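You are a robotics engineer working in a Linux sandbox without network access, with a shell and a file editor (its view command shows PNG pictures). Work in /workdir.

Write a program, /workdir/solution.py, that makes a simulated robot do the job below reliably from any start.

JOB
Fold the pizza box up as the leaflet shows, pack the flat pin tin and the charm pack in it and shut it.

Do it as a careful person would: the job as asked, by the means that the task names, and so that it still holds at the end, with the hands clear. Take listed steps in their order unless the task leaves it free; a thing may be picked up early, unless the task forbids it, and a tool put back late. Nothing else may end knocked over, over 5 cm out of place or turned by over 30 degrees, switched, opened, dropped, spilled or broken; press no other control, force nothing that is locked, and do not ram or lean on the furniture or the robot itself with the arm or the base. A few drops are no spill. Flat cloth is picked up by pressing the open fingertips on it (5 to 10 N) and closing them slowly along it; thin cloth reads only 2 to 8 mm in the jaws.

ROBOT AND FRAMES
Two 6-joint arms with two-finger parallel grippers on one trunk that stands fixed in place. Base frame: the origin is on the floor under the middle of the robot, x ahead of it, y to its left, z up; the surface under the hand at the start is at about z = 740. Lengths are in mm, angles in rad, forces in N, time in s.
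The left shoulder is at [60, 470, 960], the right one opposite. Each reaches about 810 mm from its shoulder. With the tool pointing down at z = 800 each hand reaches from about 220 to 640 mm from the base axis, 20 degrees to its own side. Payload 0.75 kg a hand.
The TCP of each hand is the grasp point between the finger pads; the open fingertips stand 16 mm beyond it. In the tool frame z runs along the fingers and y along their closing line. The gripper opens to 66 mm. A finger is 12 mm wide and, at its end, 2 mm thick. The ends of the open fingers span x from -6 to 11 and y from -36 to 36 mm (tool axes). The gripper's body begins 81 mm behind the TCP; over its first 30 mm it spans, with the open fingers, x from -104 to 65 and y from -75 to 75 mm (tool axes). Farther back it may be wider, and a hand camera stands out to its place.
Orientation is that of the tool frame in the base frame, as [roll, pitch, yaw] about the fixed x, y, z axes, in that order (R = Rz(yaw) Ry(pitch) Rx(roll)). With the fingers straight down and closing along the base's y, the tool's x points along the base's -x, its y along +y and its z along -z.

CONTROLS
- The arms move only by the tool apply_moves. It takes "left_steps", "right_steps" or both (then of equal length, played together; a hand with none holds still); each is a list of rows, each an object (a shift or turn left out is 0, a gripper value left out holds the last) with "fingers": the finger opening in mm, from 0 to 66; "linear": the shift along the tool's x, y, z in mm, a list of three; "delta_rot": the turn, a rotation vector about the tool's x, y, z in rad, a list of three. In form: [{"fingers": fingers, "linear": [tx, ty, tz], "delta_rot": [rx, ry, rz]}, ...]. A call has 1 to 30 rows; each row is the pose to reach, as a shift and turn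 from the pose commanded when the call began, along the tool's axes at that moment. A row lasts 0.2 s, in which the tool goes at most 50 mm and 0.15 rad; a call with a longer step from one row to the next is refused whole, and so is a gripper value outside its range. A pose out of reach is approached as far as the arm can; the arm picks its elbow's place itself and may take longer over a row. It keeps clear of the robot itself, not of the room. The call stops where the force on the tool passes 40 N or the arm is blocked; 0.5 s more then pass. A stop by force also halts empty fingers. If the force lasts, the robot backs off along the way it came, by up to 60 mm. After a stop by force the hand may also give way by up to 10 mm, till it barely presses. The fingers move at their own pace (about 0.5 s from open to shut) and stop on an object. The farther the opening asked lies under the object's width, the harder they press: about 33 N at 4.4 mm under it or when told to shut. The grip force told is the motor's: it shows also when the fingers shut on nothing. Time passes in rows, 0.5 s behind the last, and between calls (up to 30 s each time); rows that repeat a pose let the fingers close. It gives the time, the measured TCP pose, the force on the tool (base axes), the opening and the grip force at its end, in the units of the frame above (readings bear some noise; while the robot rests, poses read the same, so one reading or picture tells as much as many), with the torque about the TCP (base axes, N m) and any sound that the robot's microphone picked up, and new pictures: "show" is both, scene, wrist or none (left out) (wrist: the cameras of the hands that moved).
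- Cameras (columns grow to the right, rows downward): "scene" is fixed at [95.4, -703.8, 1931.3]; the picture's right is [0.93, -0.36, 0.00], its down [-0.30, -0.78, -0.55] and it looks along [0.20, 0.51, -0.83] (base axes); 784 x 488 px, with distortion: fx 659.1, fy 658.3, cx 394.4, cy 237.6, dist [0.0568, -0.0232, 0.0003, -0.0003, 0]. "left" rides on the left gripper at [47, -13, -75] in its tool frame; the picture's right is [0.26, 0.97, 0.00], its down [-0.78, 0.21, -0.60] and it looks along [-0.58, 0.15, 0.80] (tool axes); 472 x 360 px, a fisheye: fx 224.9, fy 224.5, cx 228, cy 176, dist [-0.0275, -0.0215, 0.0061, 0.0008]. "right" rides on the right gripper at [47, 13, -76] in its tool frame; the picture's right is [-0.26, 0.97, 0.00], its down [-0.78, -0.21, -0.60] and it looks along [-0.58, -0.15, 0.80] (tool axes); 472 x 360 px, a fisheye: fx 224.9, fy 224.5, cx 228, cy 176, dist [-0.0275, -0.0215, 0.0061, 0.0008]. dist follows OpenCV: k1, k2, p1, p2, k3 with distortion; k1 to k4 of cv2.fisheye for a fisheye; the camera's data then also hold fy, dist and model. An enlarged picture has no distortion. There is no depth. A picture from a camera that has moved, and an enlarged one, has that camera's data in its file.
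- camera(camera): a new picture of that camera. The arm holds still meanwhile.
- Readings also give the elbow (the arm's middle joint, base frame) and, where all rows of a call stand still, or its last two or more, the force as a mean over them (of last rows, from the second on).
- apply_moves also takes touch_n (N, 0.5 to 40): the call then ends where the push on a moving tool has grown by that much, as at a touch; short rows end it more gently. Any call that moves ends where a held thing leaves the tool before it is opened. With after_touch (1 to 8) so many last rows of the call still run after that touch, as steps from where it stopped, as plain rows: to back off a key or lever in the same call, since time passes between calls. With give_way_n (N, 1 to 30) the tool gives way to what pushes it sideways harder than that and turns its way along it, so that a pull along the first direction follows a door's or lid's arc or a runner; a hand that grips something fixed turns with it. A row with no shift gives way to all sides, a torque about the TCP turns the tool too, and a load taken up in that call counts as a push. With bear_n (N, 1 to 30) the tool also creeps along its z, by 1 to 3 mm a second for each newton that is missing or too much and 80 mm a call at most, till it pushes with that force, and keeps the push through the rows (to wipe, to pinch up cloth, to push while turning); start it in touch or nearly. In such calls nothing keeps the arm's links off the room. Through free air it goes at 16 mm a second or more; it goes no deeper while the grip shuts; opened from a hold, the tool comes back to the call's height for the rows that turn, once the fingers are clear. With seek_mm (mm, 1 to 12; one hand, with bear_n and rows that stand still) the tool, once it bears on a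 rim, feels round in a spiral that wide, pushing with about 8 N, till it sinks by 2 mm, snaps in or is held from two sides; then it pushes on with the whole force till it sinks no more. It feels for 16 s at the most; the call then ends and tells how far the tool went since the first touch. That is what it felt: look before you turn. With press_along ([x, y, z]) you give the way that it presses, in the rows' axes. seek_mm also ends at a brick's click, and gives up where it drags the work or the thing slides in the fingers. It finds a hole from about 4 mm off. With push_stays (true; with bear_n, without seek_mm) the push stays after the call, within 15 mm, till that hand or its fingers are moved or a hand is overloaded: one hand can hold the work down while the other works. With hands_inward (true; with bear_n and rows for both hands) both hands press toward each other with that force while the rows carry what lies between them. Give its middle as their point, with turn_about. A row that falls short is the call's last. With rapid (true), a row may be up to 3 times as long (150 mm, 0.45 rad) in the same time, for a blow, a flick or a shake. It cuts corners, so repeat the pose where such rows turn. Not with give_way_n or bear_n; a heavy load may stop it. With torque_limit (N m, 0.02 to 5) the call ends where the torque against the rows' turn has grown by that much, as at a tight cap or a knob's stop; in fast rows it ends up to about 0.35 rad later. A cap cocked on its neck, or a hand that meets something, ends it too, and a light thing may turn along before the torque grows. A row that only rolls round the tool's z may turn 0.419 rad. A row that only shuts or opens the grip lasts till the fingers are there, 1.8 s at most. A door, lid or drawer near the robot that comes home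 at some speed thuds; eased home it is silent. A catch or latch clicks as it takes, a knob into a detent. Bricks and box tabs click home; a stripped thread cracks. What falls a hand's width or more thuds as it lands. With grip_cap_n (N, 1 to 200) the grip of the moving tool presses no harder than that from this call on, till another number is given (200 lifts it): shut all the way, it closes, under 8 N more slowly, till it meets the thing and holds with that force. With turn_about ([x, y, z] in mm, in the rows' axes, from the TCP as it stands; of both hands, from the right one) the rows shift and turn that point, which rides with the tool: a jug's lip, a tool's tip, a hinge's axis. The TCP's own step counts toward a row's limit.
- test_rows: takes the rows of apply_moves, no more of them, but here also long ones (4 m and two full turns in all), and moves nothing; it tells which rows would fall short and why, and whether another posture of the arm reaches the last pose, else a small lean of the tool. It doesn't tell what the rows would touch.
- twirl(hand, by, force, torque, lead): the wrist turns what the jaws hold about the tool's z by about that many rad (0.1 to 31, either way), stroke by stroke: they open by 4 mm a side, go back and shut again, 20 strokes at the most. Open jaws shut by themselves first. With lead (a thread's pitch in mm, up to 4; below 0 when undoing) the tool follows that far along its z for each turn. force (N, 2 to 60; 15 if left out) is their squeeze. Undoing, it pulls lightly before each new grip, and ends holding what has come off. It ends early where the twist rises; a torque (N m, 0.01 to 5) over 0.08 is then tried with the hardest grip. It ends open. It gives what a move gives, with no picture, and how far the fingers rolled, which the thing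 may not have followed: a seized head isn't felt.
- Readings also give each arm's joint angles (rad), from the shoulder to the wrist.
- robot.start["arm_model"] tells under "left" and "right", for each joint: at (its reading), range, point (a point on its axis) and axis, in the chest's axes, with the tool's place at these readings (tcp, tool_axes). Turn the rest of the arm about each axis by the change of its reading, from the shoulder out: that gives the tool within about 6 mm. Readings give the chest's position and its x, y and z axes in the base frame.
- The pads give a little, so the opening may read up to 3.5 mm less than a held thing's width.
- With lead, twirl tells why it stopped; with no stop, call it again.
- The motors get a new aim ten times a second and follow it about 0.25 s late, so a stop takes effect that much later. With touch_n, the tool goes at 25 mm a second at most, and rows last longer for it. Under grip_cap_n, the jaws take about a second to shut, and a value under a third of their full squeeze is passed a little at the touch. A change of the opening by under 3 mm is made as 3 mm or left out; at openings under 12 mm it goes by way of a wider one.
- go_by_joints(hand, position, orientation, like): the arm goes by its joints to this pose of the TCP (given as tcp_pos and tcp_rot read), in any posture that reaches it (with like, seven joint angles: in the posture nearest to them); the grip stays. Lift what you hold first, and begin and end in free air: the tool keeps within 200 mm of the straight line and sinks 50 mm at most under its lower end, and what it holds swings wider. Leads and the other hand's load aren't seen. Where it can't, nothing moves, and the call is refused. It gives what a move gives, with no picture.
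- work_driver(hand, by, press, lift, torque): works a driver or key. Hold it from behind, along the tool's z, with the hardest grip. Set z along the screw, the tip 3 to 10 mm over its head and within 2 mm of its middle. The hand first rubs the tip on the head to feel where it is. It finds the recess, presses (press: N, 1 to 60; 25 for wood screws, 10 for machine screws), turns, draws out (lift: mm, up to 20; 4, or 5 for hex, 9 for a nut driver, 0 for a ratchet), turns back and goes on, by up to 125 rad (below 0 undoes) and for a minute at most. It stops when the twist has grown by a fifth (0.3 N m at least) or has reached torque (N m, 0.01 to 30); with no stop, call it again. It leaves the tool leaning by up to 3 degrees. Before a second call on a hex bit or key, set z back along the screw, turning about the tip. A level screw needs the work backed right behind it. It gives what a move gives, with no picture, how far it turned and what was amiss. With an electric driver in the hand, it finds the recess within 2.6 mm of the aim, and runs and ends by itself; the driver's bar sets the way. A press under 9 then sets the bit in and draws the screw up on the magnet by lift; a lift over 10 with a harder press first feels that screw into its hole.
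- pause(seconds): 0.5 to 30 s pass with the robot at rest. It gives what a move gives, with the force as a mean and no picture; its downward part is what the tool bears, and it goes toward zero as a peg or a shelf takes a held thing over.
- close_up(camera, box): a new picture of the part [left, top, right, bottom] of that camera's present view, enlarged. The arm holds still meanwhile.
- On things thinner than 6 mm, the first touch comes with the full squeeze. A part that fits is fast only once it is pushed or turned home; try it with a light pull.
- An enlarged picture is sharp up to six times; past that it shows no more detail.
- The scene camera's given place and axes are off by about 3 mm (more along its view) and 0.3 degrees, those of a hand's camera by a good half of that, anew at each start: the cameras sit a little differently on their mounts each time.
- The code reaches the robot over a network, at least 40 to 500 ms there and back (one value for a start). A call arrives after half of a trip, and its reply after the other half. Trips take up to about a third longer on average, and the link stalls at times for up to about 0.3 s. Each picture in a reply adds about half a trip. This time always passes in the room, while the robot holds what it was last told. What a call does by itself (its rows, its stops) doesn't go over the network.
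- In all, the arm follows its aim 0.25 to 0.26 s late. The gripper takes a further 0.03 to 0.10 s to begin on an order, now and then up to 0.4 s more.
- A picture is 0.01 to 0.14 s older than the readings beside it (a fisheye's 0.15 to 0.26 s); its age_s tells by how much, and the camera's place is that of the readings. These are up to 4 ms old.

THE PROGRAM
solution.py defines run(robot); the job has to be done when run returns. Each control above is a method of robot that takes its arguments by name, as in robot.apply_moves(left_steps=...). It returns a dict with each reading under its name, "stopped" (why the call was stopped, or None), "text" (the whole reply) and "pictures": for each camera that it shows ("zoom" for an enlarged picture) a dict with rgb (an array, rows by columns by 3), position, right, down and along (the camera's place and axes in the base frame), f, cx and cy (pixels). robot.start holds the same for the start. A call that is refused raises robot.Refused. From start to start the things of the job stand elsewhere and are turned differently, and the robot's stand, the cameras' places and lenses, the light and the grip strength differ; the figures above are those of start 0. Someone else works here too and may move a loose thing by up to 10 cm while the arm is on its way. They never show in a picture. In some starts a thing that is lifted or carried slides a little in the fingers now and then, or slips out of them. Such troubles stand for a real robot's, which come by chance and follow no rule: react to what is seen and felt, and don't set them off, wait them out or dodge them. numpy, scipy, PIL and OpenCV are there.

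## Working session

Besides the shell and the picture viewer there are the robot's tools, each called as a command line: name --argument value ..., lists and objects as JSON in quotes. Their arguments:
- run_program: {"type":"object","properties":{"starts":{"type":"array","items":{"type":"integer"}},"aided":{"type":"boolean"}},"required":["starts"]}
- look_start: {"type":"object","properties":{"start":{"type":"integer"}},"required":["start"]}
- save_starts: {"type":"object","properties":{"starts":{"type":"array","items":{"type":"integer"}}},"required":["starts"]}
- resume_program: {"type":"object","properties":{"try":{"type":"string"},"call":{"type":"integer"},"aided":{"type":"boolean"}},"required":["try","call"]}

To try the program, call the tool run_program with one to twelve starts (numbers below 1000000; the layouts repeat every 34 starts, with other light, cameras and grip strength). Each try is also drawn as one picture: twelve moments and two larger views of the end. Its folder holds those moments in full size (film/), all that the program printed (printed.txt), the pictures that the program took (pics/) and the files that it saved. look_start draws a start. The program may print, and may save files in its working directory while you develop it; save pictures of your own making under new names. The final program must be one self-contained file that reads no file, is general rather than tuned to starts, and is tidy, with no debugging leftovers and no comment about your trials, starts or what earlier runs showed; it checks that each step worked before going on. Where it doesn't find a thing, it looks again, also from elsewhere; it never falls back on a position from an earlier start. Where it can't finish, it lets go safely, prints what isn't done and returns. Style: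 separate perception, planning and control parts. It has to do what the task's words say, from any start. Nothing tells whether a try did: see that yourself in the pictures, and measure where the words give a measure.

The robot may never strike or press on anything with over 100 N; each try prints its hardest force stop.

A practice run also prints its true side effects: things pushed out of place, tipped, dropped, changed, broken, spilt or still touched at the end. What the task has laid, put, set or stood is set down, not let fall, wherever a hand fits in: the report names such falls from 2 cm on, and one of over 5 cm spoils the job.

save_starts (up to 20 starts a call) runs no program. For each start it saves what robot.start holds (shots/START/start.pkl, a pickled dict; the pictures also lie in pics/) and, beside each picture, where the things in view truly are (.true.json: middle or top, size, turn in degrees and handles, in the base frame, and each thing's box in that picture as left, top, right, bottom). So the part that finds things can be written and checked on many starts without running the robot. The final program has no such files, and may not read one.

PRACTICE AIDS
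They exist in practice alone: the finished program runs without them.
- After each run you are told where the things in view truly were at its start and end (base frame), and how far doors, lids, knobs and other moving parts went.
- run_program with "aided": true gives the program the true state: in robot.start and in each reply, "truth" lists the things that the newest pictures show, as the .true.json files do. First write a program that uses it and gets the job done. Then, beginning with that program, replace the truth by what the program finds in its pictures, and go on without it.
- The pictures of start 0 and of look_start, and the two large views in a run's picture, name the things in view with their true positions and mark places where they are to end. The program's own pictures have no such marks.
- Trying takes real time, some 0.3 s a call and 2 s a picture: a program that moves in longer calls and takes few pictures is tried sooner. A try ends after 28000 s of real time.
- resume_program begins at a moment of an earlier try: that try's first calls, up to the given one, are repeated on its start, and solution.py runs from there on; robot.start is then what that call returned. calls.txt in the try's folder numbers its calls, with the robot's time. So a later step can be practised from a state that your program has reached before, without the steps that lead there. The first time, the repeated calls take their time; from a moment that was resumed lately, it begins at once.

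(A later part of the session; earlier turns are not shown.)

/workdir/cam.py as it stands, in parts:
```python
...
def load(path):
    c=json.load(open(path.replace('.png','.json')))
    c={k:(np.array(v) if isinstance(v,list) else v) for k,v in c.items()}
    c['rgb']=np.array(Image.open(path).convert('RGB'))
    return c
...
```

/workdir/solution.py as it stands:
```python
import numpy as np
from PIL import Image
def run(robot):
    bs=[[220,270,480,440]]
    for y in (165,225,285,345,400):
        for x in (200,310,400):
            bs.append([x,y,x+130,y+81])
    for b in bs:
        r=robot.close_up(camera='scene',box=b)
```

View /workdir/m0.png

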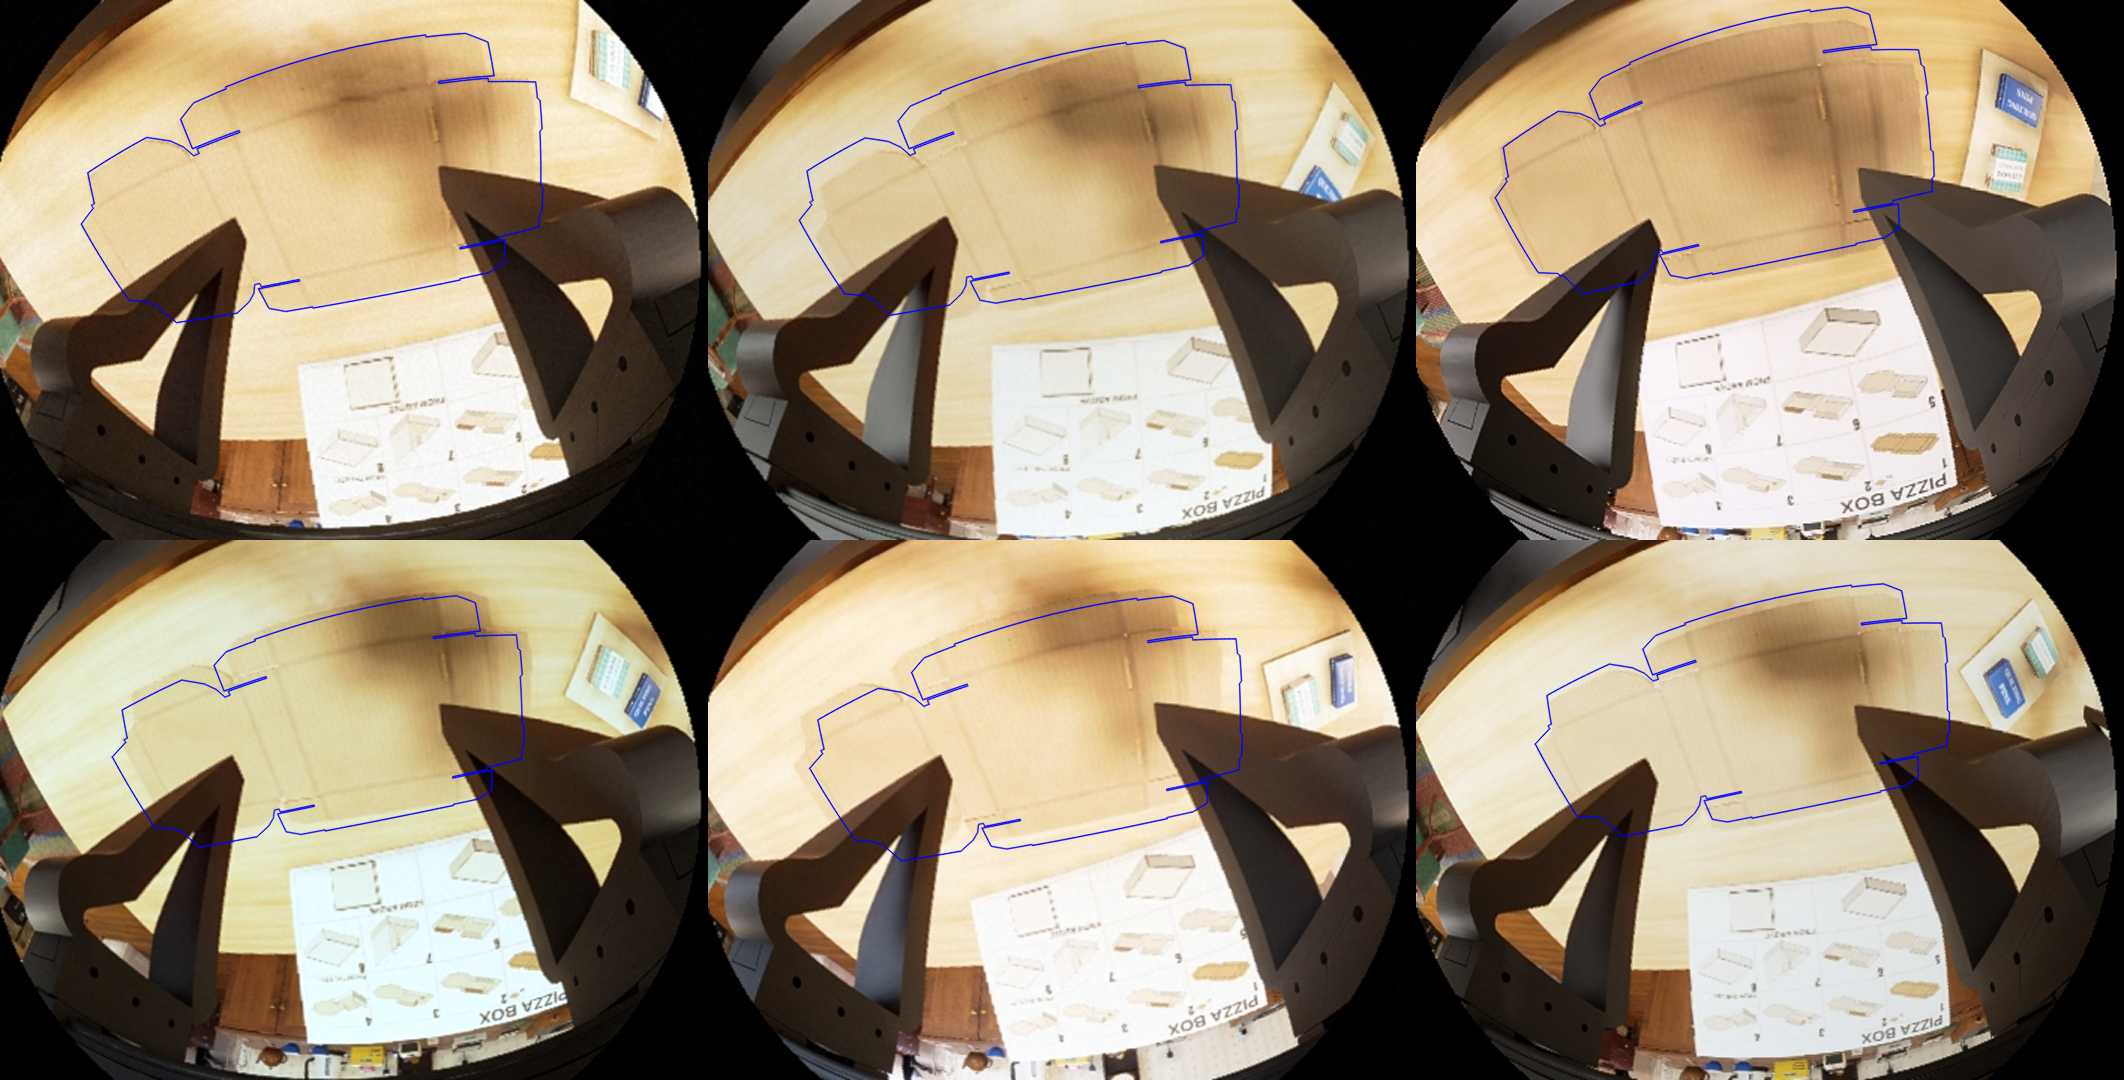

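```bash
cd /workdir; mkdir -p dev; cat > dev/lib0.py <<'E'
import numpy as np, cv2
from scipy.spatial.transform import Rotation as Rot
np.set_printoptions(precision=1, suppress=True, linewidth=160)
def unit(v):
    v=np.asarray(v,float); return v/np.linalg.norm(v)
def frame(z,y):
    z=unit(z); y=np.asarray(y,float); y=unit(y-z*(y@z)); return np.c_[np.cross(y,z),y,z]
def rv(R): return Rot.from_matrix(R).as_rotvec()
def ex(v): return Rot.from_rotvec(v).as_matrix()
DOWN=frame([0,0,-1],[0,1,0])
class Hand:
    def __init__(s,rig,name):
        s.rig=rig; s.name=name; s.read(rig.last); s.cp=s.p.copy(); s.cR=s.R.copy()
    def read(s,r):
        n=s.name
        if n+'_tcp_pos' not in r: return
        s.p=np.array(r[n+'_tcp_pos']); s.R=Rot.from_euler('xyz',r[n+'_tcp_rot']).as_matrix()
        s.F=np.array(r[n+'_wrist_force']); s.open=r[n+'_opening']; s.q=np.array(r[n+'_joint angles'])
    def rows(s,way,step=25,turn=0.12):
        out=[]; p,R=s.cp,s.cR
        for w in way:
            p1=np.asarray(w[0],float); R1=R if len(w)<2 or w[1] is None else w[1]
            v=rv(R.T@R1); n=max(1,int(np.ceil(max(np.linalg.norm(p1-p)/step,np.linalg.norm(v)/turn))))
            for i in range(1,n+1): out.append((p+(p1-p)*i/n,R@ex(v*i/n)))
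            p,R=p1,R1
        return out
    def go(s,way,step=25,turn=0.12,fingers=None,tag='',**kw):
        rows=s.rows(way,step,turn)
        while rows:
            part,rows=rows[:30],rows[30:]
            st=[dict(linear=(s.cR.T@(p-s.cp)).tolist(),delta_rot=rv(s.cR.T@R).tolist()) for p,R in part]
            if fingers is not None:
                for d in st: d['fingers']=fingers
            k=dict(kw)
            if rows: k.pop('show',None)
            r=s.rig.call('apply_moves',**{s.name+'_steps':st},**k)
            s.cp,s.cR=part[-1]
            if r['stopped']: break
        s.log(tag,r)
        return r
    def jump(s,p,R,tag='jump'):
        r=s.rig.call('go_by_joints',hand=s.name,position=list(map(float,p)),orientation=Rot.from_matrix(R).as_euler('xyz').tolist())
        s.cp,s.cR=np.array(p,float),R; s.log(tag,r); return r
    def log(s,tag,r):
        print(f"#{s.rig.n} {s.name[0]} {tag} cmd {s.cp} err {s.p-s.cp} rot {np.degrees(rv(s.R@s.cR.T))} F {s.F} o {s.open}",r['stopped'] or '',s.rig.extra(r))
class Rig:
    def __init__(s,robot):
        s.robot=robot; s.last=robot.start; s.n=0; s.truth={}
        s.L=Hand(s,'left'); s.R=Hand(s,'right'); s.note(s.last)
    def note(s,r):
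        t=r.get('truth')
        if t:
            if isinstance(t,dict): t=t.get('things',t)
            for x in t: s.truth[x['name'].replace('pizza box ','')]=x
    def extra(s,r):
        known=('clock','left_','right_','chest')
        return ' | '.join(l for l in r['text'].split('\n') if not l.startswith(known))
    def call(s,f,**kw):
        r=getattr(s.robot,f)(**kw); s.n+=1; s.last=r; s.L.read(r); s.R.read(r); s.note(r); return r
    def angles(s):
        t=s.truth
        print('   box',t['pizza box']['centre'],t['pizza box']['yaw'],t['pizza box']['tilt'],{k:v['now'] for k,v in t.items() if abs(v.get('now',0))>0.4})
E
cat > dev/e1.py <<'E'
def run(robot):
    print(type(robot.start['truth']), str(robot.start['truth'])[:300])
    g=Rig(robot); L,R=g.L,g.R
    o=np.array(g.truth['pizza box']['centre'],float); o[2]=740
    print(o, R.p, L.p)
    r=R.jump(o+[0,-60,150],DOWN)
    print(r['text'])
    R.go([(o+[0,-60,60],)],show='both',tag='down')
    for d in ([30,0,0],[0,0,0],[-30,0,0],[0,0,0],[0,30,0],[0,0,0],[0,-30,0],[0,0,0],[0,0,30],[0,0,0],[0,0,-20],[0,0,0],[1,0,0],[2,0,0],[4,0,0],[6,0,0],[8,0,0],[0,0,0]):
        R.go([(o+[0,-60,60]+d,)],tag=str(d))
    r=R.go([(o+[0,-60,0],)],step=5,touch_n=5,fingers=0,show='both',tag='touch')
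    print(r['text'])
    R.cp,R.cR=R.p.copy(),R.R.copy()
    R.go([(R.cp,)],tag='stay')
    for i in range(6): R.go([(R.cp+[0,0,-2],)],tag='press')
    R.go([(R.cp+[20,0,0],)],step=4,tag='drag',show='scene'); g.angles()
    R.go([(R.cp+[0,0,40],)],tag='up',show='scene'); g.angles()
E
cat dev/lib0.py dev/e1.py > solution.py
```

```text
(no output)
```

run_program --starts '[24]' --aided true

```text
start 24: the program ran to its end; ended at 31 s after 30 calls; force stops 0; side effects: none; picture: runs/006_start24/film.png
truly, at the start (base frame, mm): pizza box middle [390.0, -40.0, 741.0], turned 180.0 degrees; flat pin tin middle [404.0, 375.0, 756.0], turned -177.0 degrees; pizza box inside top [390.0, -42.0, 743.0], turned 180.0 degrees; charm pack middle [415.0, 282.0, 756.0], turned -168.0 degrees; pizza box right side middle [274.0, -40.0, 741.0], turned to 0.0 degrees (shut 90.0, open 0.0); pizza box right back ear middle [274.0, -161.0, 741.0], turned to 0.0 degrees (shut 90.0, open 0.0); pizza box back wall middle [390.0, -162.0, 741.0], turned to -0.0 degrees (shut 90.0, open 0.0); pizza box right front ear middle [274.0, 82.0, 741.0], turned to -0.0 degrees (shut 90.0, open 0.0); notions board middle [409.0, 328.0, 744.0], turned -173.0 degrees; pizza box front wall middle [390.0, 81.0, 741.0], turned to -0.0 degrees (shut 90.0, open 0.0); pizza box wall top middle [390.0, 109.0, 741.0], turned to -0.0 degrees (shut 90.0, open 0.0); pizza box right lid wing middle [284.0, -281.0, 741.0], turned to 0.0 degrees (shut 90.0, open 0.0); pizza box inner wall middle [390.0, 136.0, 741.0], turned to 0.0 degrees (shut 90.0, open 0.0); pizza box left side middle [506.0, -40.0, 741.0], turned to 0.0 degrees (shut 90.0, open 0.0); pizza box lid middle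 [390.0, -278.0, 741.0], turned to 0.0 degrees (shut 90.0, open 0.0); pizza box left back ear middle [506.0, -161.0, 741.0], turned to 0.0 degrees (shut 90.0, open 0.0)
truly, at the end (base frame, mm): pizza box middle [407.0, -37.0, 742.0], turned 180.0 degrees; flat pin tin middle [404.0, 375.0, 756.0], turned -177.0 degrees; pizza box inside top [407.0, -39.0, 743.0], turned 180.0 degrees; charm pack middle [415.0, 282.0, 756.0], turned -168.0 degrees; pizza box back wall middle [406.0, -158.0, 742.0], turned to 0.0 degrees (shut 90.0, open 0.0); pizza box right back ear middle [290.0, -158.0, 742.0], turned to 0.0 degrees (shut 90.0, open 0.0); pizza box left back ear middle [522.0, -158.0, 742.0], turned to 0.0 degrees (shut 90.0, open 0.0); pizza box right side middle [290.0, -37.0, 742.0], turned to 0.0 degrees (shut 90.0, open 0.0); pizza box left side middle [523.0, -37.0, 742.0], turned to 0.0 degrees (shut 90.0, open 0.0); pizza box lid middle [406.0, -274.0, 742.0], turned to -0.0 degrees (shut 90.0, open 0.0); pizza box front wall middle [407.0, 84.0, 742.0], turned to 0.0 degrees (shut 90.0, open 0.0); pizza box right lid wing middle [300.0, -278.0, 742.0], turned to 0.0 degrees (shut 90.0, open 0.0); pizza box left lid wing middle [512.0, -278.0, 742.0], turned to 0.0 degrees (shut 90.0, open 0.0); pizza box wall top middle [407.0, 112.0, 742.0], turned to -0.0 degrees (shut 90.0, open 0.0); pizza box right front ear middle [291.0, 85.0, 742.0], turned to 0.0 degrees (shut 90.0, open 0.0); pizza box left front ear middle [523.0, 85.0, 742.0], turned to 0.0 degrees (shut 90.0, open 0.0)
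truly, parts that move: pizza box right side turns from 90 (shut) to 0 (open) degrees: 0 at the start, 0 to 0 on the way, 0 at the end; pizza box right back ear turns from 90 (shut) to 0 (open) degrees: 0 at the start, 0 to 0 on the way, 0 at the end; pizza box back wall turns from 90 (shut) to 0 (open) degrees: -0 at the start, -0 to -0 on the way, 0 at the end; pizza box right front ear turns from 90 (shut) to 0 (open) degrees: -0 at the start, -0 to -0 on the way, 0 at the end; pizza box front wall turns from 90 (shut) to 0 (open) degrees: -0 at the start, -0 to -0 on the way, 0 at the end; pizza box wall top turns from 90 (shut) to 0 (open) degrees: -0 at the start, -0 to -0 on the way, -0 at the end; pizza box right lid wing turns from 90 (shut) to 0 (open) degrees: 0 at the start, 0 to 0 on the way, 0 at the end; pizza box inner wall turns from 90 (shut) to 0 (open) degrees: 0 at the start, 0 to 0 on the way, 0 at the end
got
clock: 22.2
left_tcp_pos: [407.5, 287.4, 998.9]
left_tcp_rot: [3.136, -0.012, 3.14]
left_wrist_force: [0.5, -0.8, 0.3]
left_wrist_torque: [0.03, 0.0, 0.01]
left_opening: 66.0
left_grasp_force: 0.0
left_joint angles: [0.483, 0.136, 0.0, 1.604, 0.002, 1.415, 0.482]
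left_elbow: [148.1, 424.1, 1249.1]
right_tcp_pos: [390.1, -101.3, 758.0]
right_tcp_rot: [-3.138, -0.002, 3.14]
right_wrist_force: [1.6, 2.2, 2.9]
right_wrist_torque: [0.13, -0.09, -0.02]
right_opening: 0.0
right_grasp_force: 25.6
right_joint angles: [0.841, 0.775, 0.0, 1.419, 0.0, 0.953, 0.841]
right_elbow: [228.1, -281.9, 1132.8]
right joints allow a turn about the tool's z of: [2.094, -3.84]
chest position: [-0.3, 0.0, 960.0]
chest axes: [[1.0, 0.0, 0.0001], [0.0, 1.0, 0.0], [-0.0001, 0.0, 1.0]]
stopped in row 10 (right hand): the force on the tool changed by as much as was asked; the commanded pose now lies on the row's line, as far along as the tool got
#22 r stay cmd [ 390.1 -101.3  758. ] err [0. 0. 0.] rot [0. 0. 0.] F [2.5 1.8 3.1] o 0.0  right joints allow a turn about the tool's z of: [2.094, -3.84]
#23 r press cmd [ 390.1 -101.3  756. ] err [0. 0. 2.] rot [0. 0. 0.] F [2.8 3.3 5.6] o 0.0  right joints allow a turn about the tool's z of: [2.094, -3.84]
#24 r press cmd [ 390.1 -101.3  754. ] err [0.  0.  4.1] rot [0. 0. 0.] F [2.9 2.5 5.8] o 0.0  right joints allow a turn about the tool's z of: [2.094, -3.84]
#25 r press cmd [ 390.1 -101.3  752. ] err [0.1 0.1 6.1] rot [0. 0. 0.] F [-2.3 -1.9  5.5] o 0.0  right joints allow a turn about the tool's z of: [2.094, -3.84]
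#26 r press cmd [ 390.1 -101.3  750. ] err [1.  0.9 8. ] rot [ 0.2 -0.2  0. ] F [-3.2 -3.2  4.3] o 0.0  right joints allow a turn about the tool's z of: [2.094, -3.84]
#27 r press cmd [ 390.1 -101.3  748. ] err [ 1.6  1.4 10.2] rot [ 0.4 -0.3  0. ] F [-1.  -2.8  7.9] o 0.0  right joints allow a turn about the tool's z of: [2.094, -3.84]
#28 r press cmd [ 390.1 -101.3  746. ] err [ 1.7  1.6 12.1] rot [ 0.4 -0.5  0. ] F [-4.  -5.1 10.7] o 0.0  right joints allow a turn about the tool's z of: [2.094, -3.84]
#29 r drag cmd [ 410.1 -101.3  746. ] err [-2.5  6.2 12. ] rot [ 0.7 -0.5  0.2] F [-12.8 -11.   11.5] o 0.0  right joints allow a turn about the tool's z of: [2.094, -3.84]
   box [407.0, -34.0, 741.0] 180.0 0 {}
#30 r up cmd [ 410.1 -101.3  786. ] err [ -4.9  -4.  -14.5] rot [-1.3  1.2 -0.1] F [ 1.   1.  -6.3] o 0.0  right joints allow a turn about the tool's z of: [2.094, -3.84]
   box [407.0, -37.0, 742.0] 180.0 0 {}
```

```bash
cd /workdir; sed 's/right joints allow.*//' runs/006_start24/printed.txt | grep -E '^#|class'; ls runs/006_start24/pics
```

```text
<class 'list'> [{'name': 'pizza box', 'centre': [390.0, -40.0, 741.0], 'size': [183.0, 193.0, 3.0], 'yaw': 180.0, 'tilt': 0, 'foot_top_z': [740.0, 743.0]}, {'name': 'flat pin tin', 'centre': [404.0, 375.0, 756.0], 'size': [75.0, 48.0, 16.0], 'yaw': -177.0, 'tilt': 0, 'foot_top_z': [748.0, 764.0]}, {'name': 'pizza 
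#1 r jump cmd [ 390. -100.  890.] err [-5.  -3.6 -5.9] rot [-0.8  0.5 -0. ] F [ -9.5 -10.4   0.8] o 66.0  
#2 r down cmd [ 390. -100.  800.] err [-0.8 -1.4 -1.9] rot [-0.2  0.2  0.1] F [1.6 1.6 5. ] o 66.0  
#3 r [30, 0, 0] cmd [ 420. -100.  800.] err [-4.2 -2.8 -6.5] rot [-0.5  0.5  0.1] F [-11.9 -10.9   2.2] o 66.0  
#4 r [0, 0, 0] cmd [ 390. -100.  800.] err [ -4.5  -5.6 -21.9] rot [-2.   1.8  0. ] F [11.4 12.4 -5.9] o 66.0  
#5 r [-30, 0, 0] cmd [ 360. -100.  800.] err [ -4.2  -5.8 -21. ] rot [-2.1  1.7  0.1] F [10.6 11.1 -5.2] o 66.0  
#6 r [0, 0, 0] cmd [ 390. -100.  800.] err [-5.7 -2.  -6.6] rot [-0.7  0.6  0. ] F [ -9.7 -11.5   1.7] o 66.0  
#7 r [0, 30, 0] cmd [390. -70. 800.] err [-3. -4. -7.] rot [-0.7  0.6  0.1] F [ -9.5 -12.    1.9] o 66.0  
#8 r [0, 0, 0] cmd [ 390. -100.  800.] err [ -6.   -4.3 -23.3] rot [-2.   1.8 -0. ] F [10.6 12.7 -5.2] o 66.0  
#9 r [0, -30, 0] cmd [ 390. -130.  800.] err [ -6.6  -4.6 -21. ] rot [-1.9  1.8  0.1] F [ 9.4 10.6 -5.6] o 66.0  
#10 r [0, 0, 0] cmd [ 390. -100.  800.] err [-2.6 -5.5 -6.9] rot [-0.6  0.6  0.1] F [ -9.2 -11.2   2.8] o 66.0  
#11 r [0, 0, 30] cmd [ 390. -100.  830.] err [ -5.9  -8.4 -26.3] rot [-2.3  2.1  0.1] F [-0.8 -1.4 -6.4] o 66.0  
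#12 r [0, 0, 0] cmd [ 390. -100.  800.] err [ 0.4 -1.1 -2.6] rot [-0.3  0.3 -0. ] F [2.1 1.9 4.4] o 66.0  
#13 r [0, 0, -20] cmd [ 390. -100.  780.] err [-0.6 -1.9 -1.5] rot [-0.4  0.3 -0. ] F [1.8 2.7 4.8] o 66.0  
#14 r [0, 0, 0] cmd [ 390. -100.  800.] err [ -5.4  -7.  -21.6] rot [-1.8  1.6 -0. ] F [ 3.7  3.8 -5.2] o 66.0  
#15 r [1, 0, 0] cmd [ 391. -100.  800.] err [ -6.8  -7.5 -21.6] rot [-2.   1.8  0.1] F [-1.2 -1.6 -5.1] o 66.0  
#16 r [2, 0, 0] cmd [ 392. -100.  800.] err [ -7.8  -7.5 -21.5] rot [-2.   1.8  0.1] F [-3.6 -3.2 -4.1] o 66.0  
#17 r [4, 0, 0] cmd [ 394. -100.  800.] err [ -6.8  -6.1 -19.1] rot [-1.7  1.5  0. ] F [-4.9 -4.  -3.9] o 66.0  
#18 r [6, 0, 0] cmd [ 396. -100.  800.] err [ -5.7  -4.9 -16.5] rot [-1.5  1.3  0.1] F [-6.2 -5.7 -1.9] o 66.0  
#19 r [8, 0, 0] cmd [ 398. -100.  800.] err [ -5.9  -4.3 -14.8] rot [-1.3  1.2 -0. ] F [-6.8 -6.6 -1.2] o 66.0  
#20 r [0, 0, 0] cmd [ 390. -100.  800.] err [ -2.4  -4.8 -17.8] rot [-1.7  1.5  0.1] F [ 9.9 10.5 -2.6] o 66.0  
#21 r touch cmd [ 390. -100.  740.] err [ 0.1 -1.3 18. ] rot [-0.2  0.1 -0.1] F [1.6 2.2 2.9] o 0.0 stopped in row 10 (right hand): the force on the tool changed by as much as was asked; the commanded pose now lies on the row's line, as far along as the tool got 
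#22 r stay cmd [ 390.1 -101.3  758. ] err [0. 0. 0.] rot [0. 0. 0.] F [2.5 1.8 3.1] o 0.0  
#23 r press cmd [ 390.1 -101.3  756. ] err [0. 0. 2.] rot [0. 0. 0.] F [2.8 3.3 5.6] o 0.0  
#24 r press cmd [ 390.1 -101.3  754. ] err [0.  0.  4.1] rot [0. 0. 0.] F [2.9 2.5 5.8] o 0.0  
#25 r press cmd [ 390.1 -101.3  752. ] err [0.1 0.1 6.1] rot [0. 0. 0.] F [-2.3 -1.9  5.5] o 0.0  
#26 r press cmd [ 390.1 -101.3  750. ] err [1.  0.9 8. ] rot [ 0.2 -0.2  0. ] F [-3.2 -3.2  4.3] o 0.0  
#27 r press cmd [ 390.1 -101.3  748. ] err [ 1.6  1.4 10.2] rot [ 0.4 -0.3  0. ] F [-1.  -2.8  7.9] o 0.0  
#28 r press cmd [ 390.1 -101.3  746. ] err [ 1.7  1.6 12.1] rot [ 0.4 -0.5  0. ] F [-4.  -5.1 10.7] o 0.0  
#29 r drag cmd [ 410.1 -101.3  746. ] err [-2.5  6.2 12. ] rot [ 0.7 -0.5  0.2] F [-12.8 -11.   11.5] o 0.0  
#30 r up cmd [ 410.1 -101.3  786. ] err [ -4.9  -4.  -14.5] rot [-1.3  1.2 -0.1] F [ 1.   1.  -6.3] o 0.0  
000_left.json
000_left.png
000_right.json
000_right.png
000_scene.json
000_scene.png
002_right.json
002_right.png
002_scene.json
002_scene.png
024_right.json
024_right.png
024_scene.json
024_scene.png
033_scene.json
033_scene.png
034_scene.json
034_scene.png
```

View /workdir/runs/006_start24/film.png

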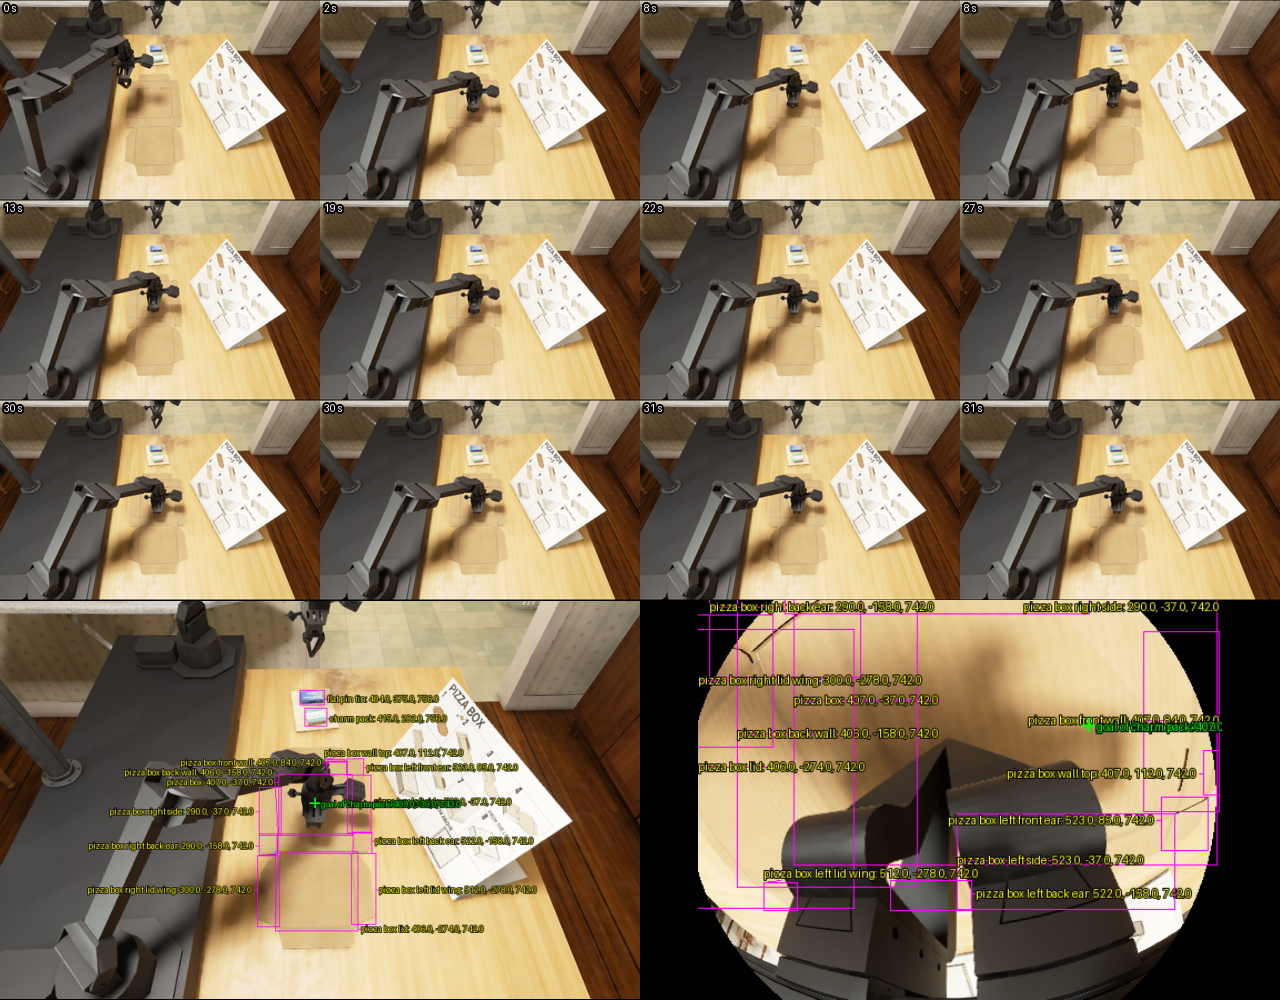

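```bash
cd /workdir; cat > dev/kin.py <<'E'
import numpy as np
from scipy.spatial.transform import Rotation as Rot
def Rz(a): c,s=np.cos(a),np.sin(a); return np.array([[c,-s,0],[s,c,0],[0,0,1]])
def Ry(a): c,s=np.cos(a),np.sin(a); return np.array([[c,0,s],[0,1,0],[-s,0,c]])
SH={'left':np.array([60,470,960.]),'right':np.array([60,-470,960.])}
MIR={'left':np.array([-1,1,1,-1,1,-1.]),'right':np.ones(6)}
LO=np.array([-3.05,-1.81,.035,-3.05,-1.83,-3.05]); HI=np.array([3.05,1.22,3.1,3.05,2.199,3.05])
def chain(n,q):
    R1=Rz(q[0]); R2=R1@Ry(q[1]); e=SH[n]+R2@[60,0,300]; R3=R2@Ry(q[2]); w=e+R3@[0,0,300]
    R4=R3@Rz(q[3]); R5=R4@Ry(q[4]); R6=R5@Rz(q[5]); p=w+R6@[0,0,200]
    ax=np.array([[0,0,1],R1[:,1],R2[:,1],R3[:,2],R4[:,1],R5[:,2]]); pt=np.array([SH[n],SH[n],e,w,w,w])
    return p,R6,ax,pt
def fk(n,q): return chain(n,q)[:2]
def ik(n,p,R,near=None):
    w=p-R@[0,0,200]-SH[n]; q0=np.arctan2(w[1],w[0]); r=np.hypot(w[0],w[1]); d=np.linalg.norm(w); a=np.hypot(60,300)
    c=(d*d-a*a-300**2)/(2*a*300); b=np.arccos(np.clip(c,-1,1))
    up=np.arctan2(r,w[2])-np.arctan2(300*np.sin(b),a+300*np.cos(b)); o=np.arctan2(60,300)
    q1,q2=up-o,b+o
    M=(Rz(q0)@Ry(q1+q2)).T@R
    q4=np.arccos(np.clip(M[2,2],-1,1)); q3=np.arctan2(M[1,2],M[0,2]); q5=np.arctan2(M[2,1],-M[2,0])
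    wrap=lambda x:(x+np.pi)%(2*np.pi)-np.pi
    s=[np.array([q0,q1,q2,q3,q4,q5]),np.array([q0,q1,q2,wrap(q3+np.pi),-q4,wrap(q5+np.pi)])]
    if near is None: return s[0]
    return min(s,key=lambda x:np.abs(x-near).sum())
def qread(n,q7): return np.delete(np.array(q7),2)*MIR[n]
E
cat > dev/e2.py <<'E'
import pickle
def run(robot):
    g=Rig(robot); rng=np.random.default_rng(int(g.R.p[0]*10)); data=[]
    for H,O,sg in ((g.R,g.L,-1),(g.L,g.R,1)):
        O.jump([250,-sg*520,1000],DOWN)
        H.jump([380,sg*150,900],DOWN)
        for i in range(30):
            while True:
                p=np.array([rng.uniform(280,520),sg*rng.uniform(-100,350),rng.uniform(830,900)])
                R=ex([rng.uniform(-.7,.7),rng.uniform(-.7,.7),0])@ex([0,0,rng.uniform(-1.3,1.3)])@DOWN
                q=ik(H.name,p,R)
                if q[2]>.7 and .5<q[4]<2.0 and abs(q[5])<2.7 and abs(q[3])<1.3: break
            for k in range(3):
                way=[(p,R)]; rows=H.rows(way,step=25 if k==0 else 4)
                r=H.go(way,step=25 if k==0 else 4)
                if r['stopped']: H.jump(p,R); break
                data.append(dict(n=H.name,rows=rows,p=H.p,R=H.R,q=H.q,F=H.F,T=r[H.name+'_wrist_torque']))
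                p=p+unit(rng.normal(size=3))*(25 if k==0 else 6); R=ex(rng.normal(size=3)*(.05 if k==0 else .01))@R
        H.jump([380,sg*250,950],DOWN)
    pickle.dump(data,open('data.pkl','wb'))
E
sed -i "s/known=('clock','left_','right_','chest')/known=('clock','left_','right_','chest','left joints','right joints')/" dev/lib0.py
cat dev/lib0.py dev/kin.py dev/e2.py > solution.py
python3 - <<'E'
import sys; sys.path.insert(0,'dev')
from kin import *
import pickle
for s in (0,1,2):
    d=pickle.load(open(f'shots/{s}/start.pkl','rb'))
    for n in SH:
        m=d['arm_model'][n]; p,R=fk(n,qread(n,m['at'])); print(p-[0,0,960]-m['tcp'],np.abs(R.T-np.array(m['tool_axes'])).max(), np.abs(ik(n,p,R)-qread(n,m['at'])).max())
E
```

```text
[ 0.31298562 -0.23665428 -0.22653411] 0.0007890539550752246 4.440892098500626e-16
[ 0.1871225   0.27304675 -0.44816419] 0.0007853830692779889 1.1102230246251565e-16
[ 0.2039615  -0.30523411 -0.23480839] 0.0009061464328977898 4.440892098500626e-16
[ 0.15962908  0.32349633 -0.39357984] 0.0009223241465286646 1.3322676295501878e-15
[ 0.22361834 -0.3089698  -0.30423139] 0.0008343436501108102 2.220446049250313e-16
[ 0.15756497  0.34486386 -0.41515737] 0.0008776993432429488 4.440892098500626e-16
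```

run_program --starts '[24,5]'

```text
start 24: the program ran to its end; ended at 375 s after 186 calls; force stops 0; side effects: none; picture: runs/007_start24/film.png
truly, at the start (base frame, mm): pizza box middle [390.0, -40.0, 741.0], turned 180.0 degrees; flat pin tin middle [404.0, 375.0, 756.0], turned -177.0 degrees; pizza box inside top [390.0, -42.0, 743.0], turned 180.0 degrees; charm pack middle [415.0, 282.0, 756.0], turned -168.0 degrees; pizza box right side middle [274.0, -40.0, 741.0], turned to 0.0 degrees (shut 90.0, open 0.0); pizza box right back ear middle [274.0, -161.0, 741.0], turned to 0.0 degrees (shut 90.0, open 0.0); pizza box back wall middle [390.0, -162.0, 741.0], turned to -0.0 degrees (shut 90.0, open 0.0); pizza box right front ear middle [274.0, 82.0, 741.0], turned to -0.0 degrees (shut 90.0, open 0.0); notions board middle [409.0, 328.0, 744.0], turned -173.0 degrees; pizza box front wall middle [390.0, 81.0, 741.0], turned to -0.0 degrees (shut 90.0, open 0.0); pizza box wall top middle [390.0, 109.0, 741.0], turned to -0.0 degrees (shut 90.0, open 0.0); pizza box right lid wing middle [284.0, -281.0, 741.0], turned to 0.0 degrees (shut 90.0, open 0.0); pizza box inner wall middle [390.0, 136.0, 741.0], turned to 0.0 degrees (shut 90.0, open 0.0); pizza box left side middle [506.0, -40.0, 741.0], turned to 0.0 degrees (shut 90.0, open 0.0); pizza box lid middle [390.0, -278.0, 741.0], turned to 0.0 degrees (shut 90.0, open 0.0); pizza box left back ear middle [506.0, -161.0, 741.0], turned to 0.0 degrees (shut 90.0, open 0.0)
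truly, at the end (base frame, mm): pizza box middle [390.0, -40.0, 741.0], turned 180.0 degrees; flat pin tin middle [404.0, 375.0, 756.0], turned -177.0 degrees; pizza box inside top [390.0, -42.0, 743.0], turned 180.0 degrees; charm pack middle [415.0, 282.0, 756.0], turned -168.0 degrees; notions board middle [409.0, 328.0, 744.0], turned -173.0 degrees; pizza box inner wall middle [390.0, 136.0, 741.0], turned to 0.0 degrees (shut 90.0, open 0.0); pizza box wall top middle [390.0, 109.0, 741.0], turned to -0.0 degrees (shut 90.0, open 0.0); pizza box front wall middle [390.0, 81.0, 741.0], turned to -0.0 degrees (shut 90.0, open 0.0); pizza box right front ear middle [274.0, 82.0, 741.0], turned to -0.0 degrees (shut 90.0, open 0.0); pizza box left front ear middle [506.0, 82.0, 741.0], turned to -0.0 degrees (shut 90.0, open 0.0); pizza box lid flap middle [390.0, -389.0, 741.0], turned to 0.0 degrees (shut 90.0, open 0.0); pizza box right lid wing middle [284.0, -281.0, 741.0], turned to 0.0 degrees (shut 90.0, open 0.0); pizza box right side middle [274.0, -40.0, 741.0], turned to 0.0 degrees (shut 90.0, open 0.0); pizza box left side middle [506.0, -40.0, 741.0], turned to 0.0 degrees (shut 90.0, open 0.0); pizza box lid middle [390.0, -278.0, 741.0], turned to 0.0 degrees (shut 90.0, open 0.0); pizza box left lid wing middle [496.0, -281.0, 741.0], turned to 0.0 degrees (shut 90.0, open 0.0)
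truly, parts that move: pizza box right side turns from 90 (shut) to 0 (open) degrees: 0 at the start, 0 to 0 on the way, 0 at the end; pizza box right back ear turns from 90 (shut) to 0 (open) degrees: 0 at the start, 0 to 0 on the way, 0 at the end; pizza box back wall turns from 90 (shut) to 0 (open) degrees: -0 at the start, -0 to -0 on the way, -0 at the end; pizza box right front ear turns from 90 (shut) to 0 (open) degrees: -0 at the start, -0 to -0 on the way, -0 at the end; pizza box front wall turns from 90 (shut) to 0 (open) degrees: -0 at the start, -0 to -0 on the way, -0 at the end; pizza box wall top turns from 90 (shut) to 0 (open) degrees: -0 at the start, -0 to -0 on the way, -0 at the end; pizza box right lid wing turns from 90 (shut) to 0 (open) degrees: 0 at the start, 0 to 0 on the way, 0 at the end; pizza box inner wall turns from 90 (shut) to 0 (open) degrees: 0 at the start, 0 to 0 on the way, 0 at the end
0.2] F [-7.3 24.7  0.9] o 66.0  
#163 l  cmd [338.6  24.5 864.4] err [-2.3  2.3 -8.2] rot [ 0.9  0.3 -0.2] F [-5.7 14.7  1.3] o 66.0  
#164 l  cmd [341.7  28.  868.2] err [-2.6  1.4 -9.7] rot [ 0.8  0.4 -0.3] F [-8.1 18.8  0.5] o 66.0  
#165 l  cmd [309.1 250.4 849.9] err [-2.5  0.9 -9.7] rot [ 1.5  1.5 -0.5] F [10.  -7.8 -3.7] o 66.0  
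#166 l  cmd [295.7 266.3 863.8] err [-0.6  1.2 -8. ] rot [0.7 0.8 0.2] F [ 9.7 -7.4 -6.1] o 66.0  
#167 l  cmd [290.8 263.1 865.1] err [ 0.2  1.3 -7.8] rot [0.8 1.3 0.2] F [ 9.9 -7.1 -5.3] o 66.0  
#168 l  cmd [386.5 229.5 886.3] err [-2.1  1.8 -5.7] rot [0.3 0.4 0.4] F [-15.   12.4   0.3] o 66.0  
#169 l  cmd [402.6 218.3 901.7] err [-1.6  2.5 -5.7] rot [0.6 0.9 0.3] F [-7.3  7.7  0.5] o 66.0  
#170 l  cmd [407.1 218.9 897.7] err [-3.1  0.9 -4.8] rot [ 0.3  0.6 -0.4] F [-16.6  14.2  -0.2] o 66.0  
#171 l  cmd [284.1 102.9 899. ] err [ -0.3   1.9 -19.2] rot [ 2.   1.3 -0.2] F [ 12.4 -16.7  -2. ] o 66.0  
#172 l  cmd [301.5  85.8 904.5] err [-2.5  1.5 -6.9] rot [ 0.7  0.8 -0.2] F [-14.5  20.8  -1.5] o 66.0  
#173 l  cmd [300.8  91.7 903.4] err [ -1.9   0.5 -14. ] rot [ 1.3  0.7 -0.4] F [  9.5 -15.6   1.8] o 66.0  
#174 l  cmd [336.  -61.5 850.5] err [ -2.6   6.5 -28.9] rot [2.8 1.2 0.5] F [  5.8 -17.3  -6.4] o 66.0  
#175 l  cmd [345.2 -46.2 833. ] err [ -3.9   5.9 -26.1] rot [2.3 1.2 0.4] F [  5.1 -12.5  -5.4] o 66.0  
#176 l  cmd [347.4 -40.9 831.2] err [ -2.9   5.9 -28.7] rot [2.5 1.4 0.1] F [  6.  -15.4  -7.1] o 66.0  
#177 l  cmd [423.5 337.3 830.2] err [ -7.2   0.9 -12.7] rot [ 0.6  1.9 -0.3] F [-0.4 -0.6 -4.9] o 66.0  
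#178 l  cmd [408.7 341.  810.3] err [1.6 0.2 1.1] rot [-0.  -0.1 -0.1] F [ 4.1 -0.4  4.5] o 66.0  
#179 l  cmd [409.5 342.8 804.7] err [0.9 1.1 1.4] rot [-0.4 -0.2  0.1] F [2.8 0.4 4.4] o 66.0  
#180 l  cmd [455.2  85.1 839.5] err [-4.7  6.  -7.6] rot [ 0.6  0.3 -0.1] F [-11.9   8.1   2.7] o 66.0  
#181 l  cmd [442.5  90.3 818.6] err [ 1.   0.8 -2.5] rot [ 0.1  0.1 -0.1] F [ 4.1 -1.4  4.9] o 66.0  
#182 l  cmd [439.9  90.5 813.2] err [ 1.5  0.3 -1.8] rot [ 0.  -0.   0.3] F [ 1.1 -0.8  3.2] o 66.0  
#183 l  cmd [292.4 -32.3 836. ] err [-0.3  6.3 -7.7] rot [ 1.  -0.  -0.2] F [-13.4  15.1   2.9] o 66.0  
#184 l  cmd [294.4 -49.4 854.1] err [-1.   3.6 -8.4] rot [0.8 0.6 0.2] F [-16.1  20.4   2.3] o 66.0  
#185 l  cmd [299.5 -47.1 851.8] err [-2.5  1.6 -7. ] rot [ 0.9  0.5 -0. ] F [-7.6  8.3  3.3] o 66.0  
#186 l jump cmd [380. 250. 950.] err [ -0.8  -1.1 -14.3] rot [1.2 2.  0.1] F [13.8 -9.   0.7] o 66.0

start 5: the program ran to its end; ended at 372 s after 186 calls; force stops 0; side effects: none; picture: runs/007_start5/film.png
truly, at the start (base frame, mm): pizza box middle [440.0, -140.0, 741.0], turned 180.0 degrees; flat pin tin middle [447.0, 266.0, 756.0], turned 148.0 degrees; pizza box inside top [440.0, -142.0, 743.0], turned 180.0 degrees; charm pack middle [403.0, 183.0, 756.0], turned 157.0 degrees; pizza box right side middle [324.0, -140.0, 741.0], turned to 0.0 degrees (shut 90.0, open 0.0); notions board middle [425.0, 224.0, 744.0], turned 152.0 degrees; pizza box inner wall middle [440.0, 36.0, 741.0], turned to 0.0 degrees (shut 90.0, open 0.0); pizza box right front ear middle [324.0, -18.0, 741.0], turned to -0.0 degrees (shut 90.0, open 0.0); pizza box right back ear middle [324.0, -261.0, 741.0], turned to 0.0 degrees (shut 90.0, open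 0.0); pizza box wall top middle [440.0, 9.0, 741.0], turned to -0.0 degrees (shut 90.0, open 0.0); pizza box front wall middle [440.0, -19.0, 741.0], turned to -0.0 degrees (shut 90.0, open 0.0); pizza box back wall middle [440.0, -262.0, 741.0], turned to -0.0 degrees (shut 90.0, open 0.0); pizza box left side middle [556.0, -140.0, 741.0], turned to 0.0 degrees (shut 90.0, open 0.0); pizza box right lid wing middle [334.0, -381.0, 741.0], turned to 0.0 degrees (shut 90.0, open 0.0); pizza box left back ear middle [556.0, -261.0, 741.0], turned to 0.0 degrees (shut 90.0, open 0.0); pizza box left front ear middle [556.0, -18.0, 741.0], turned to -0.0 degrees (shut 90.0, open 0.0)
truly, at the end (base frame, mm): pizza box middle [440.0, -140.0, 741.0], turned 180.0 degrees; flat pin tin middle [447.0, 266.0, 756.0], turned 148.0 degrees; pizza box inside top [440.0, -142.0, 743.0], turned 180.0 degrees; charm pack middle [403.0, 183.0, 756.0], turned 157.0 degrees; notions board middle [425.0, 224.0, 744.0], turned 152.0 degrees; pizza box inner wall middle [440.0, 36.0, 741.0], turned to 0.0 degrees (shut 90.0, open 0.0); pizza box right lid wing middle [334.0, -381.0, 741.0], turned to 0.0 degrees (shut 90.0, open 0.0); pizza box wall top middle [440.0, 9.0, 741.0], turned to -0.0 degrees (shut 90.0, open 0.0); pizza box lid flap middle [440.0, -489.0, 741.0], turned to 0.0 degrees (shut 90.0, open 0.0); pizza box right front ear middle [324.0, -18.0, 741.0], turned to -0.0 degrees (shut 90.0, open 0.0); pizza box front wall middle [440.0, -19.0, 741.0], turned to -0.0 degrees (shut 90.0, open 0.0); pizza box lid middle [440.0, -378.0, 741.0], turned to 0.0 degrees (shut 90.0, open 0.0); pizza box right back ear middle [324.0, -261.0, 741.0], turned to 0.0 degrees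 (shut 90.0, open 0.0); pizza box left front ear middle [556.0, -18.0, 741.0], turned to -0.0 degrees (shut 90.0, open 0.0); pizza box back wall middle [440.0, -262.0, 741.0], turned to -0.0 degrees (shut 90.0, open 0.0); pizza box left lid wing middle [546.0, -381.0, 741.0], turned to 0.0 degrees (shut 90.0, open 0.0)
truly, parts that move: pizza box right side turns from 90 (shut) to 0 (open) degrees: 0 at the start, 0 to 0 on the way, 0 at the end; pizza box inner wall turns from 90 (shut) to 0 (open) degrees: 0 at the start, 0 to 0 on the way, 0 at the end; pizza box right front ear turns from 90 (shut) to 0 (open) degrees: -0 at the start, -0 to -0 on the way, -0 at the end; pizza box right back ear turns from 90 (shut) to 0 (open) degrees: 0 at the start, 0 to 0 on the way, 0 at the end; pizza box wall top turns from 90 (shut) to 0 (open) degrees: -0 at the start, -0 to -0 on the way, -0 at the end; pizza box front wall turns from 90 (shut) to 0 (open) degrees: -0 at the start, -0 to -0 on the way, -0 at the end; pizza box back wall turns from 90 (shut) to 0 (open) degrees: -0 at the start, -0 to -0 on the way, -0 at the end; pizza box left side turns from 90 (shut) to 0 (open) degrees: 0 at the start, 0 to 0 on the way, 0 at the end
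1 -0.3] F [0.2 0.4 1.9] o 66.0  
#163 l  cmd [413.3 246.3 865. ] err [ -4.4   3.8 -14.3] rot [ 0.9  1.8 -0.1] F [-4.7  1.7 -3.6] o 66.0  
#164 l  cmd [416.5 241.4 863.6] err [-1.7  3.7 -4.9] rot [0.7 0.6 0.3] F [-13.7   5.7   0.8] o 66.0  
#165 l  cmd [484.9 133.8 850.2] err [-2.3  1.  -7.6] rot [ 0.4  1.2 -0.2] F [-15.9  14.9   0. ] o 66.0  
#166 l  cmd [491.6 157.9 849.6] err [ -6.2   1.7 -23.8] rot [ 1.7  2.4 -0.2] F [ 15.1 -15.5  -3.2] o 66.0  
#167 l  cmd [492.9 155.5 855. ] err [ -4.1   3.3 -17.5] rot [1.2 1.4 0. ] F [-7.7  8.  -1.8] o 66.0  
#168 l  cmd [486.9 311.2 845.8] err [-3.8  0.8 -5.4] rot [0.6 0.7 0.4] F [-14.2   1.7   1.4] o 66.0  
#169 l  cmd [493.8 288.7 854.4] err [-2.6  2.1 -5.2] rot [0.1 0.6 0.3] F [-14.6   2.7   1.1] o 66.0  
#170 l  cmd [498.3 291.8 852.1] err [-3.6 -0.1 -5.2] rot [ 0.1  0.9 -0.3] F [-14.7   2.8   1.4] o 66.0  
#171 l  cmd [404.2 328.1 873.8] err [ -3.5  -0.2 -13. ] rot [ 0.2  1.9 -0.5] F [11.7 -2.2 -4.8] o 66.0  
#172 l  cmd [395.9 306.1 882.2] err [-4.2  2.9 -9.7] rot [ 0.7  1.5 -0.3] F [-4.2  1.6 -3.2] o 66.0  
#173 l  cmd [397.9 301.1 879.7] err [-4.4  2.7 -5. ] rot [ 0.6  1.2 -0.1] F [-8.2  1.4  0.9] o 66.0  
#174 l  cmd [325.  122.4 880.8] err [-0.5  3.4 -3.9] rot [0.4 0.5 0.3] F [-10.9  10.7  -0.1] o 66.0  
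#175 l  cmd [319.2 121.5 856.5] err [-0.2  2.2 -6.3] rot [0.4 0.6 0.2] F [ 4.6 -4.9  2. ] o 66.0  
#176 l  cmd [317.4 121.2 850.8] err [ 0.4  2.4 -3.2] rot [0.5 0.3 0. ] F [-4.   5.5  2.6] o 66.0  
#177 l  cmd [390.2 -71.3 861.4] err [-2.6  5.5 -8.6] rot [ 1.2  0.9 -0.3] F [-11.2  15.8   0.6] o 66.0  
#178 l  cmd [395.5 -82.  883.4] err [ -3.    2.7 -11.8] rot [ 1.3  0.7 -0.3] F [-10.   14.8   1.4] o 66.0  
#179 l  cmd [401.  -83.2 885.3] err [ -3.3   2.4 -10.3] rot [1.2 0.8 0.2] F [-11.3  13.6   0.5] o 66.0  
#180 l  cmd [336.  256.  833.4] err [ -4.5   2.9 -12.9] rot [1.5 1.8 0.5] F [10.  -9.1 -5.8] o 66.0  
#181 l  cmd [321.3 252.  813.6] err [-2.3  2.6 -2.5] rot [-0.1  0.4  0.1] F [-8.4  7.8  2.3] o 66.0  
#182 l  cmd [322.  246.5 811.4] err [-1.5  3.6 -2.8] rot [0.1 0.4 0. ] F [-8.5  8.8  3.9] o 66.0  
#183 l  cmd [366.  335.5 844.4] err [-3.4  0.9 -8.8] rot [ 0.9  1.8 -0.4] F [ 7.9 -6.  -3.5] o 66.0  
#184 l  cmd [358.6 341.6 821.4] err [-3.2  1.  -5.5] rot [0.8 1.4 0. ] F [ 6.6 -5.5 -3.7] o 66.0  
#185 l  cmd [354.6 341.8 825.9] err [-2.4  1.6 -7.8] rot [0.4 1.5 0.1] F [ 8.8 -3.9 -5.4] o 66.0  
#186 l jump cmd [380. 250. 950.] err [ -2.9   3.4 -15.9] rot [ 1.5  1.6 -0.3] F [-1.2  1.  -5.9] o 66.0
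```

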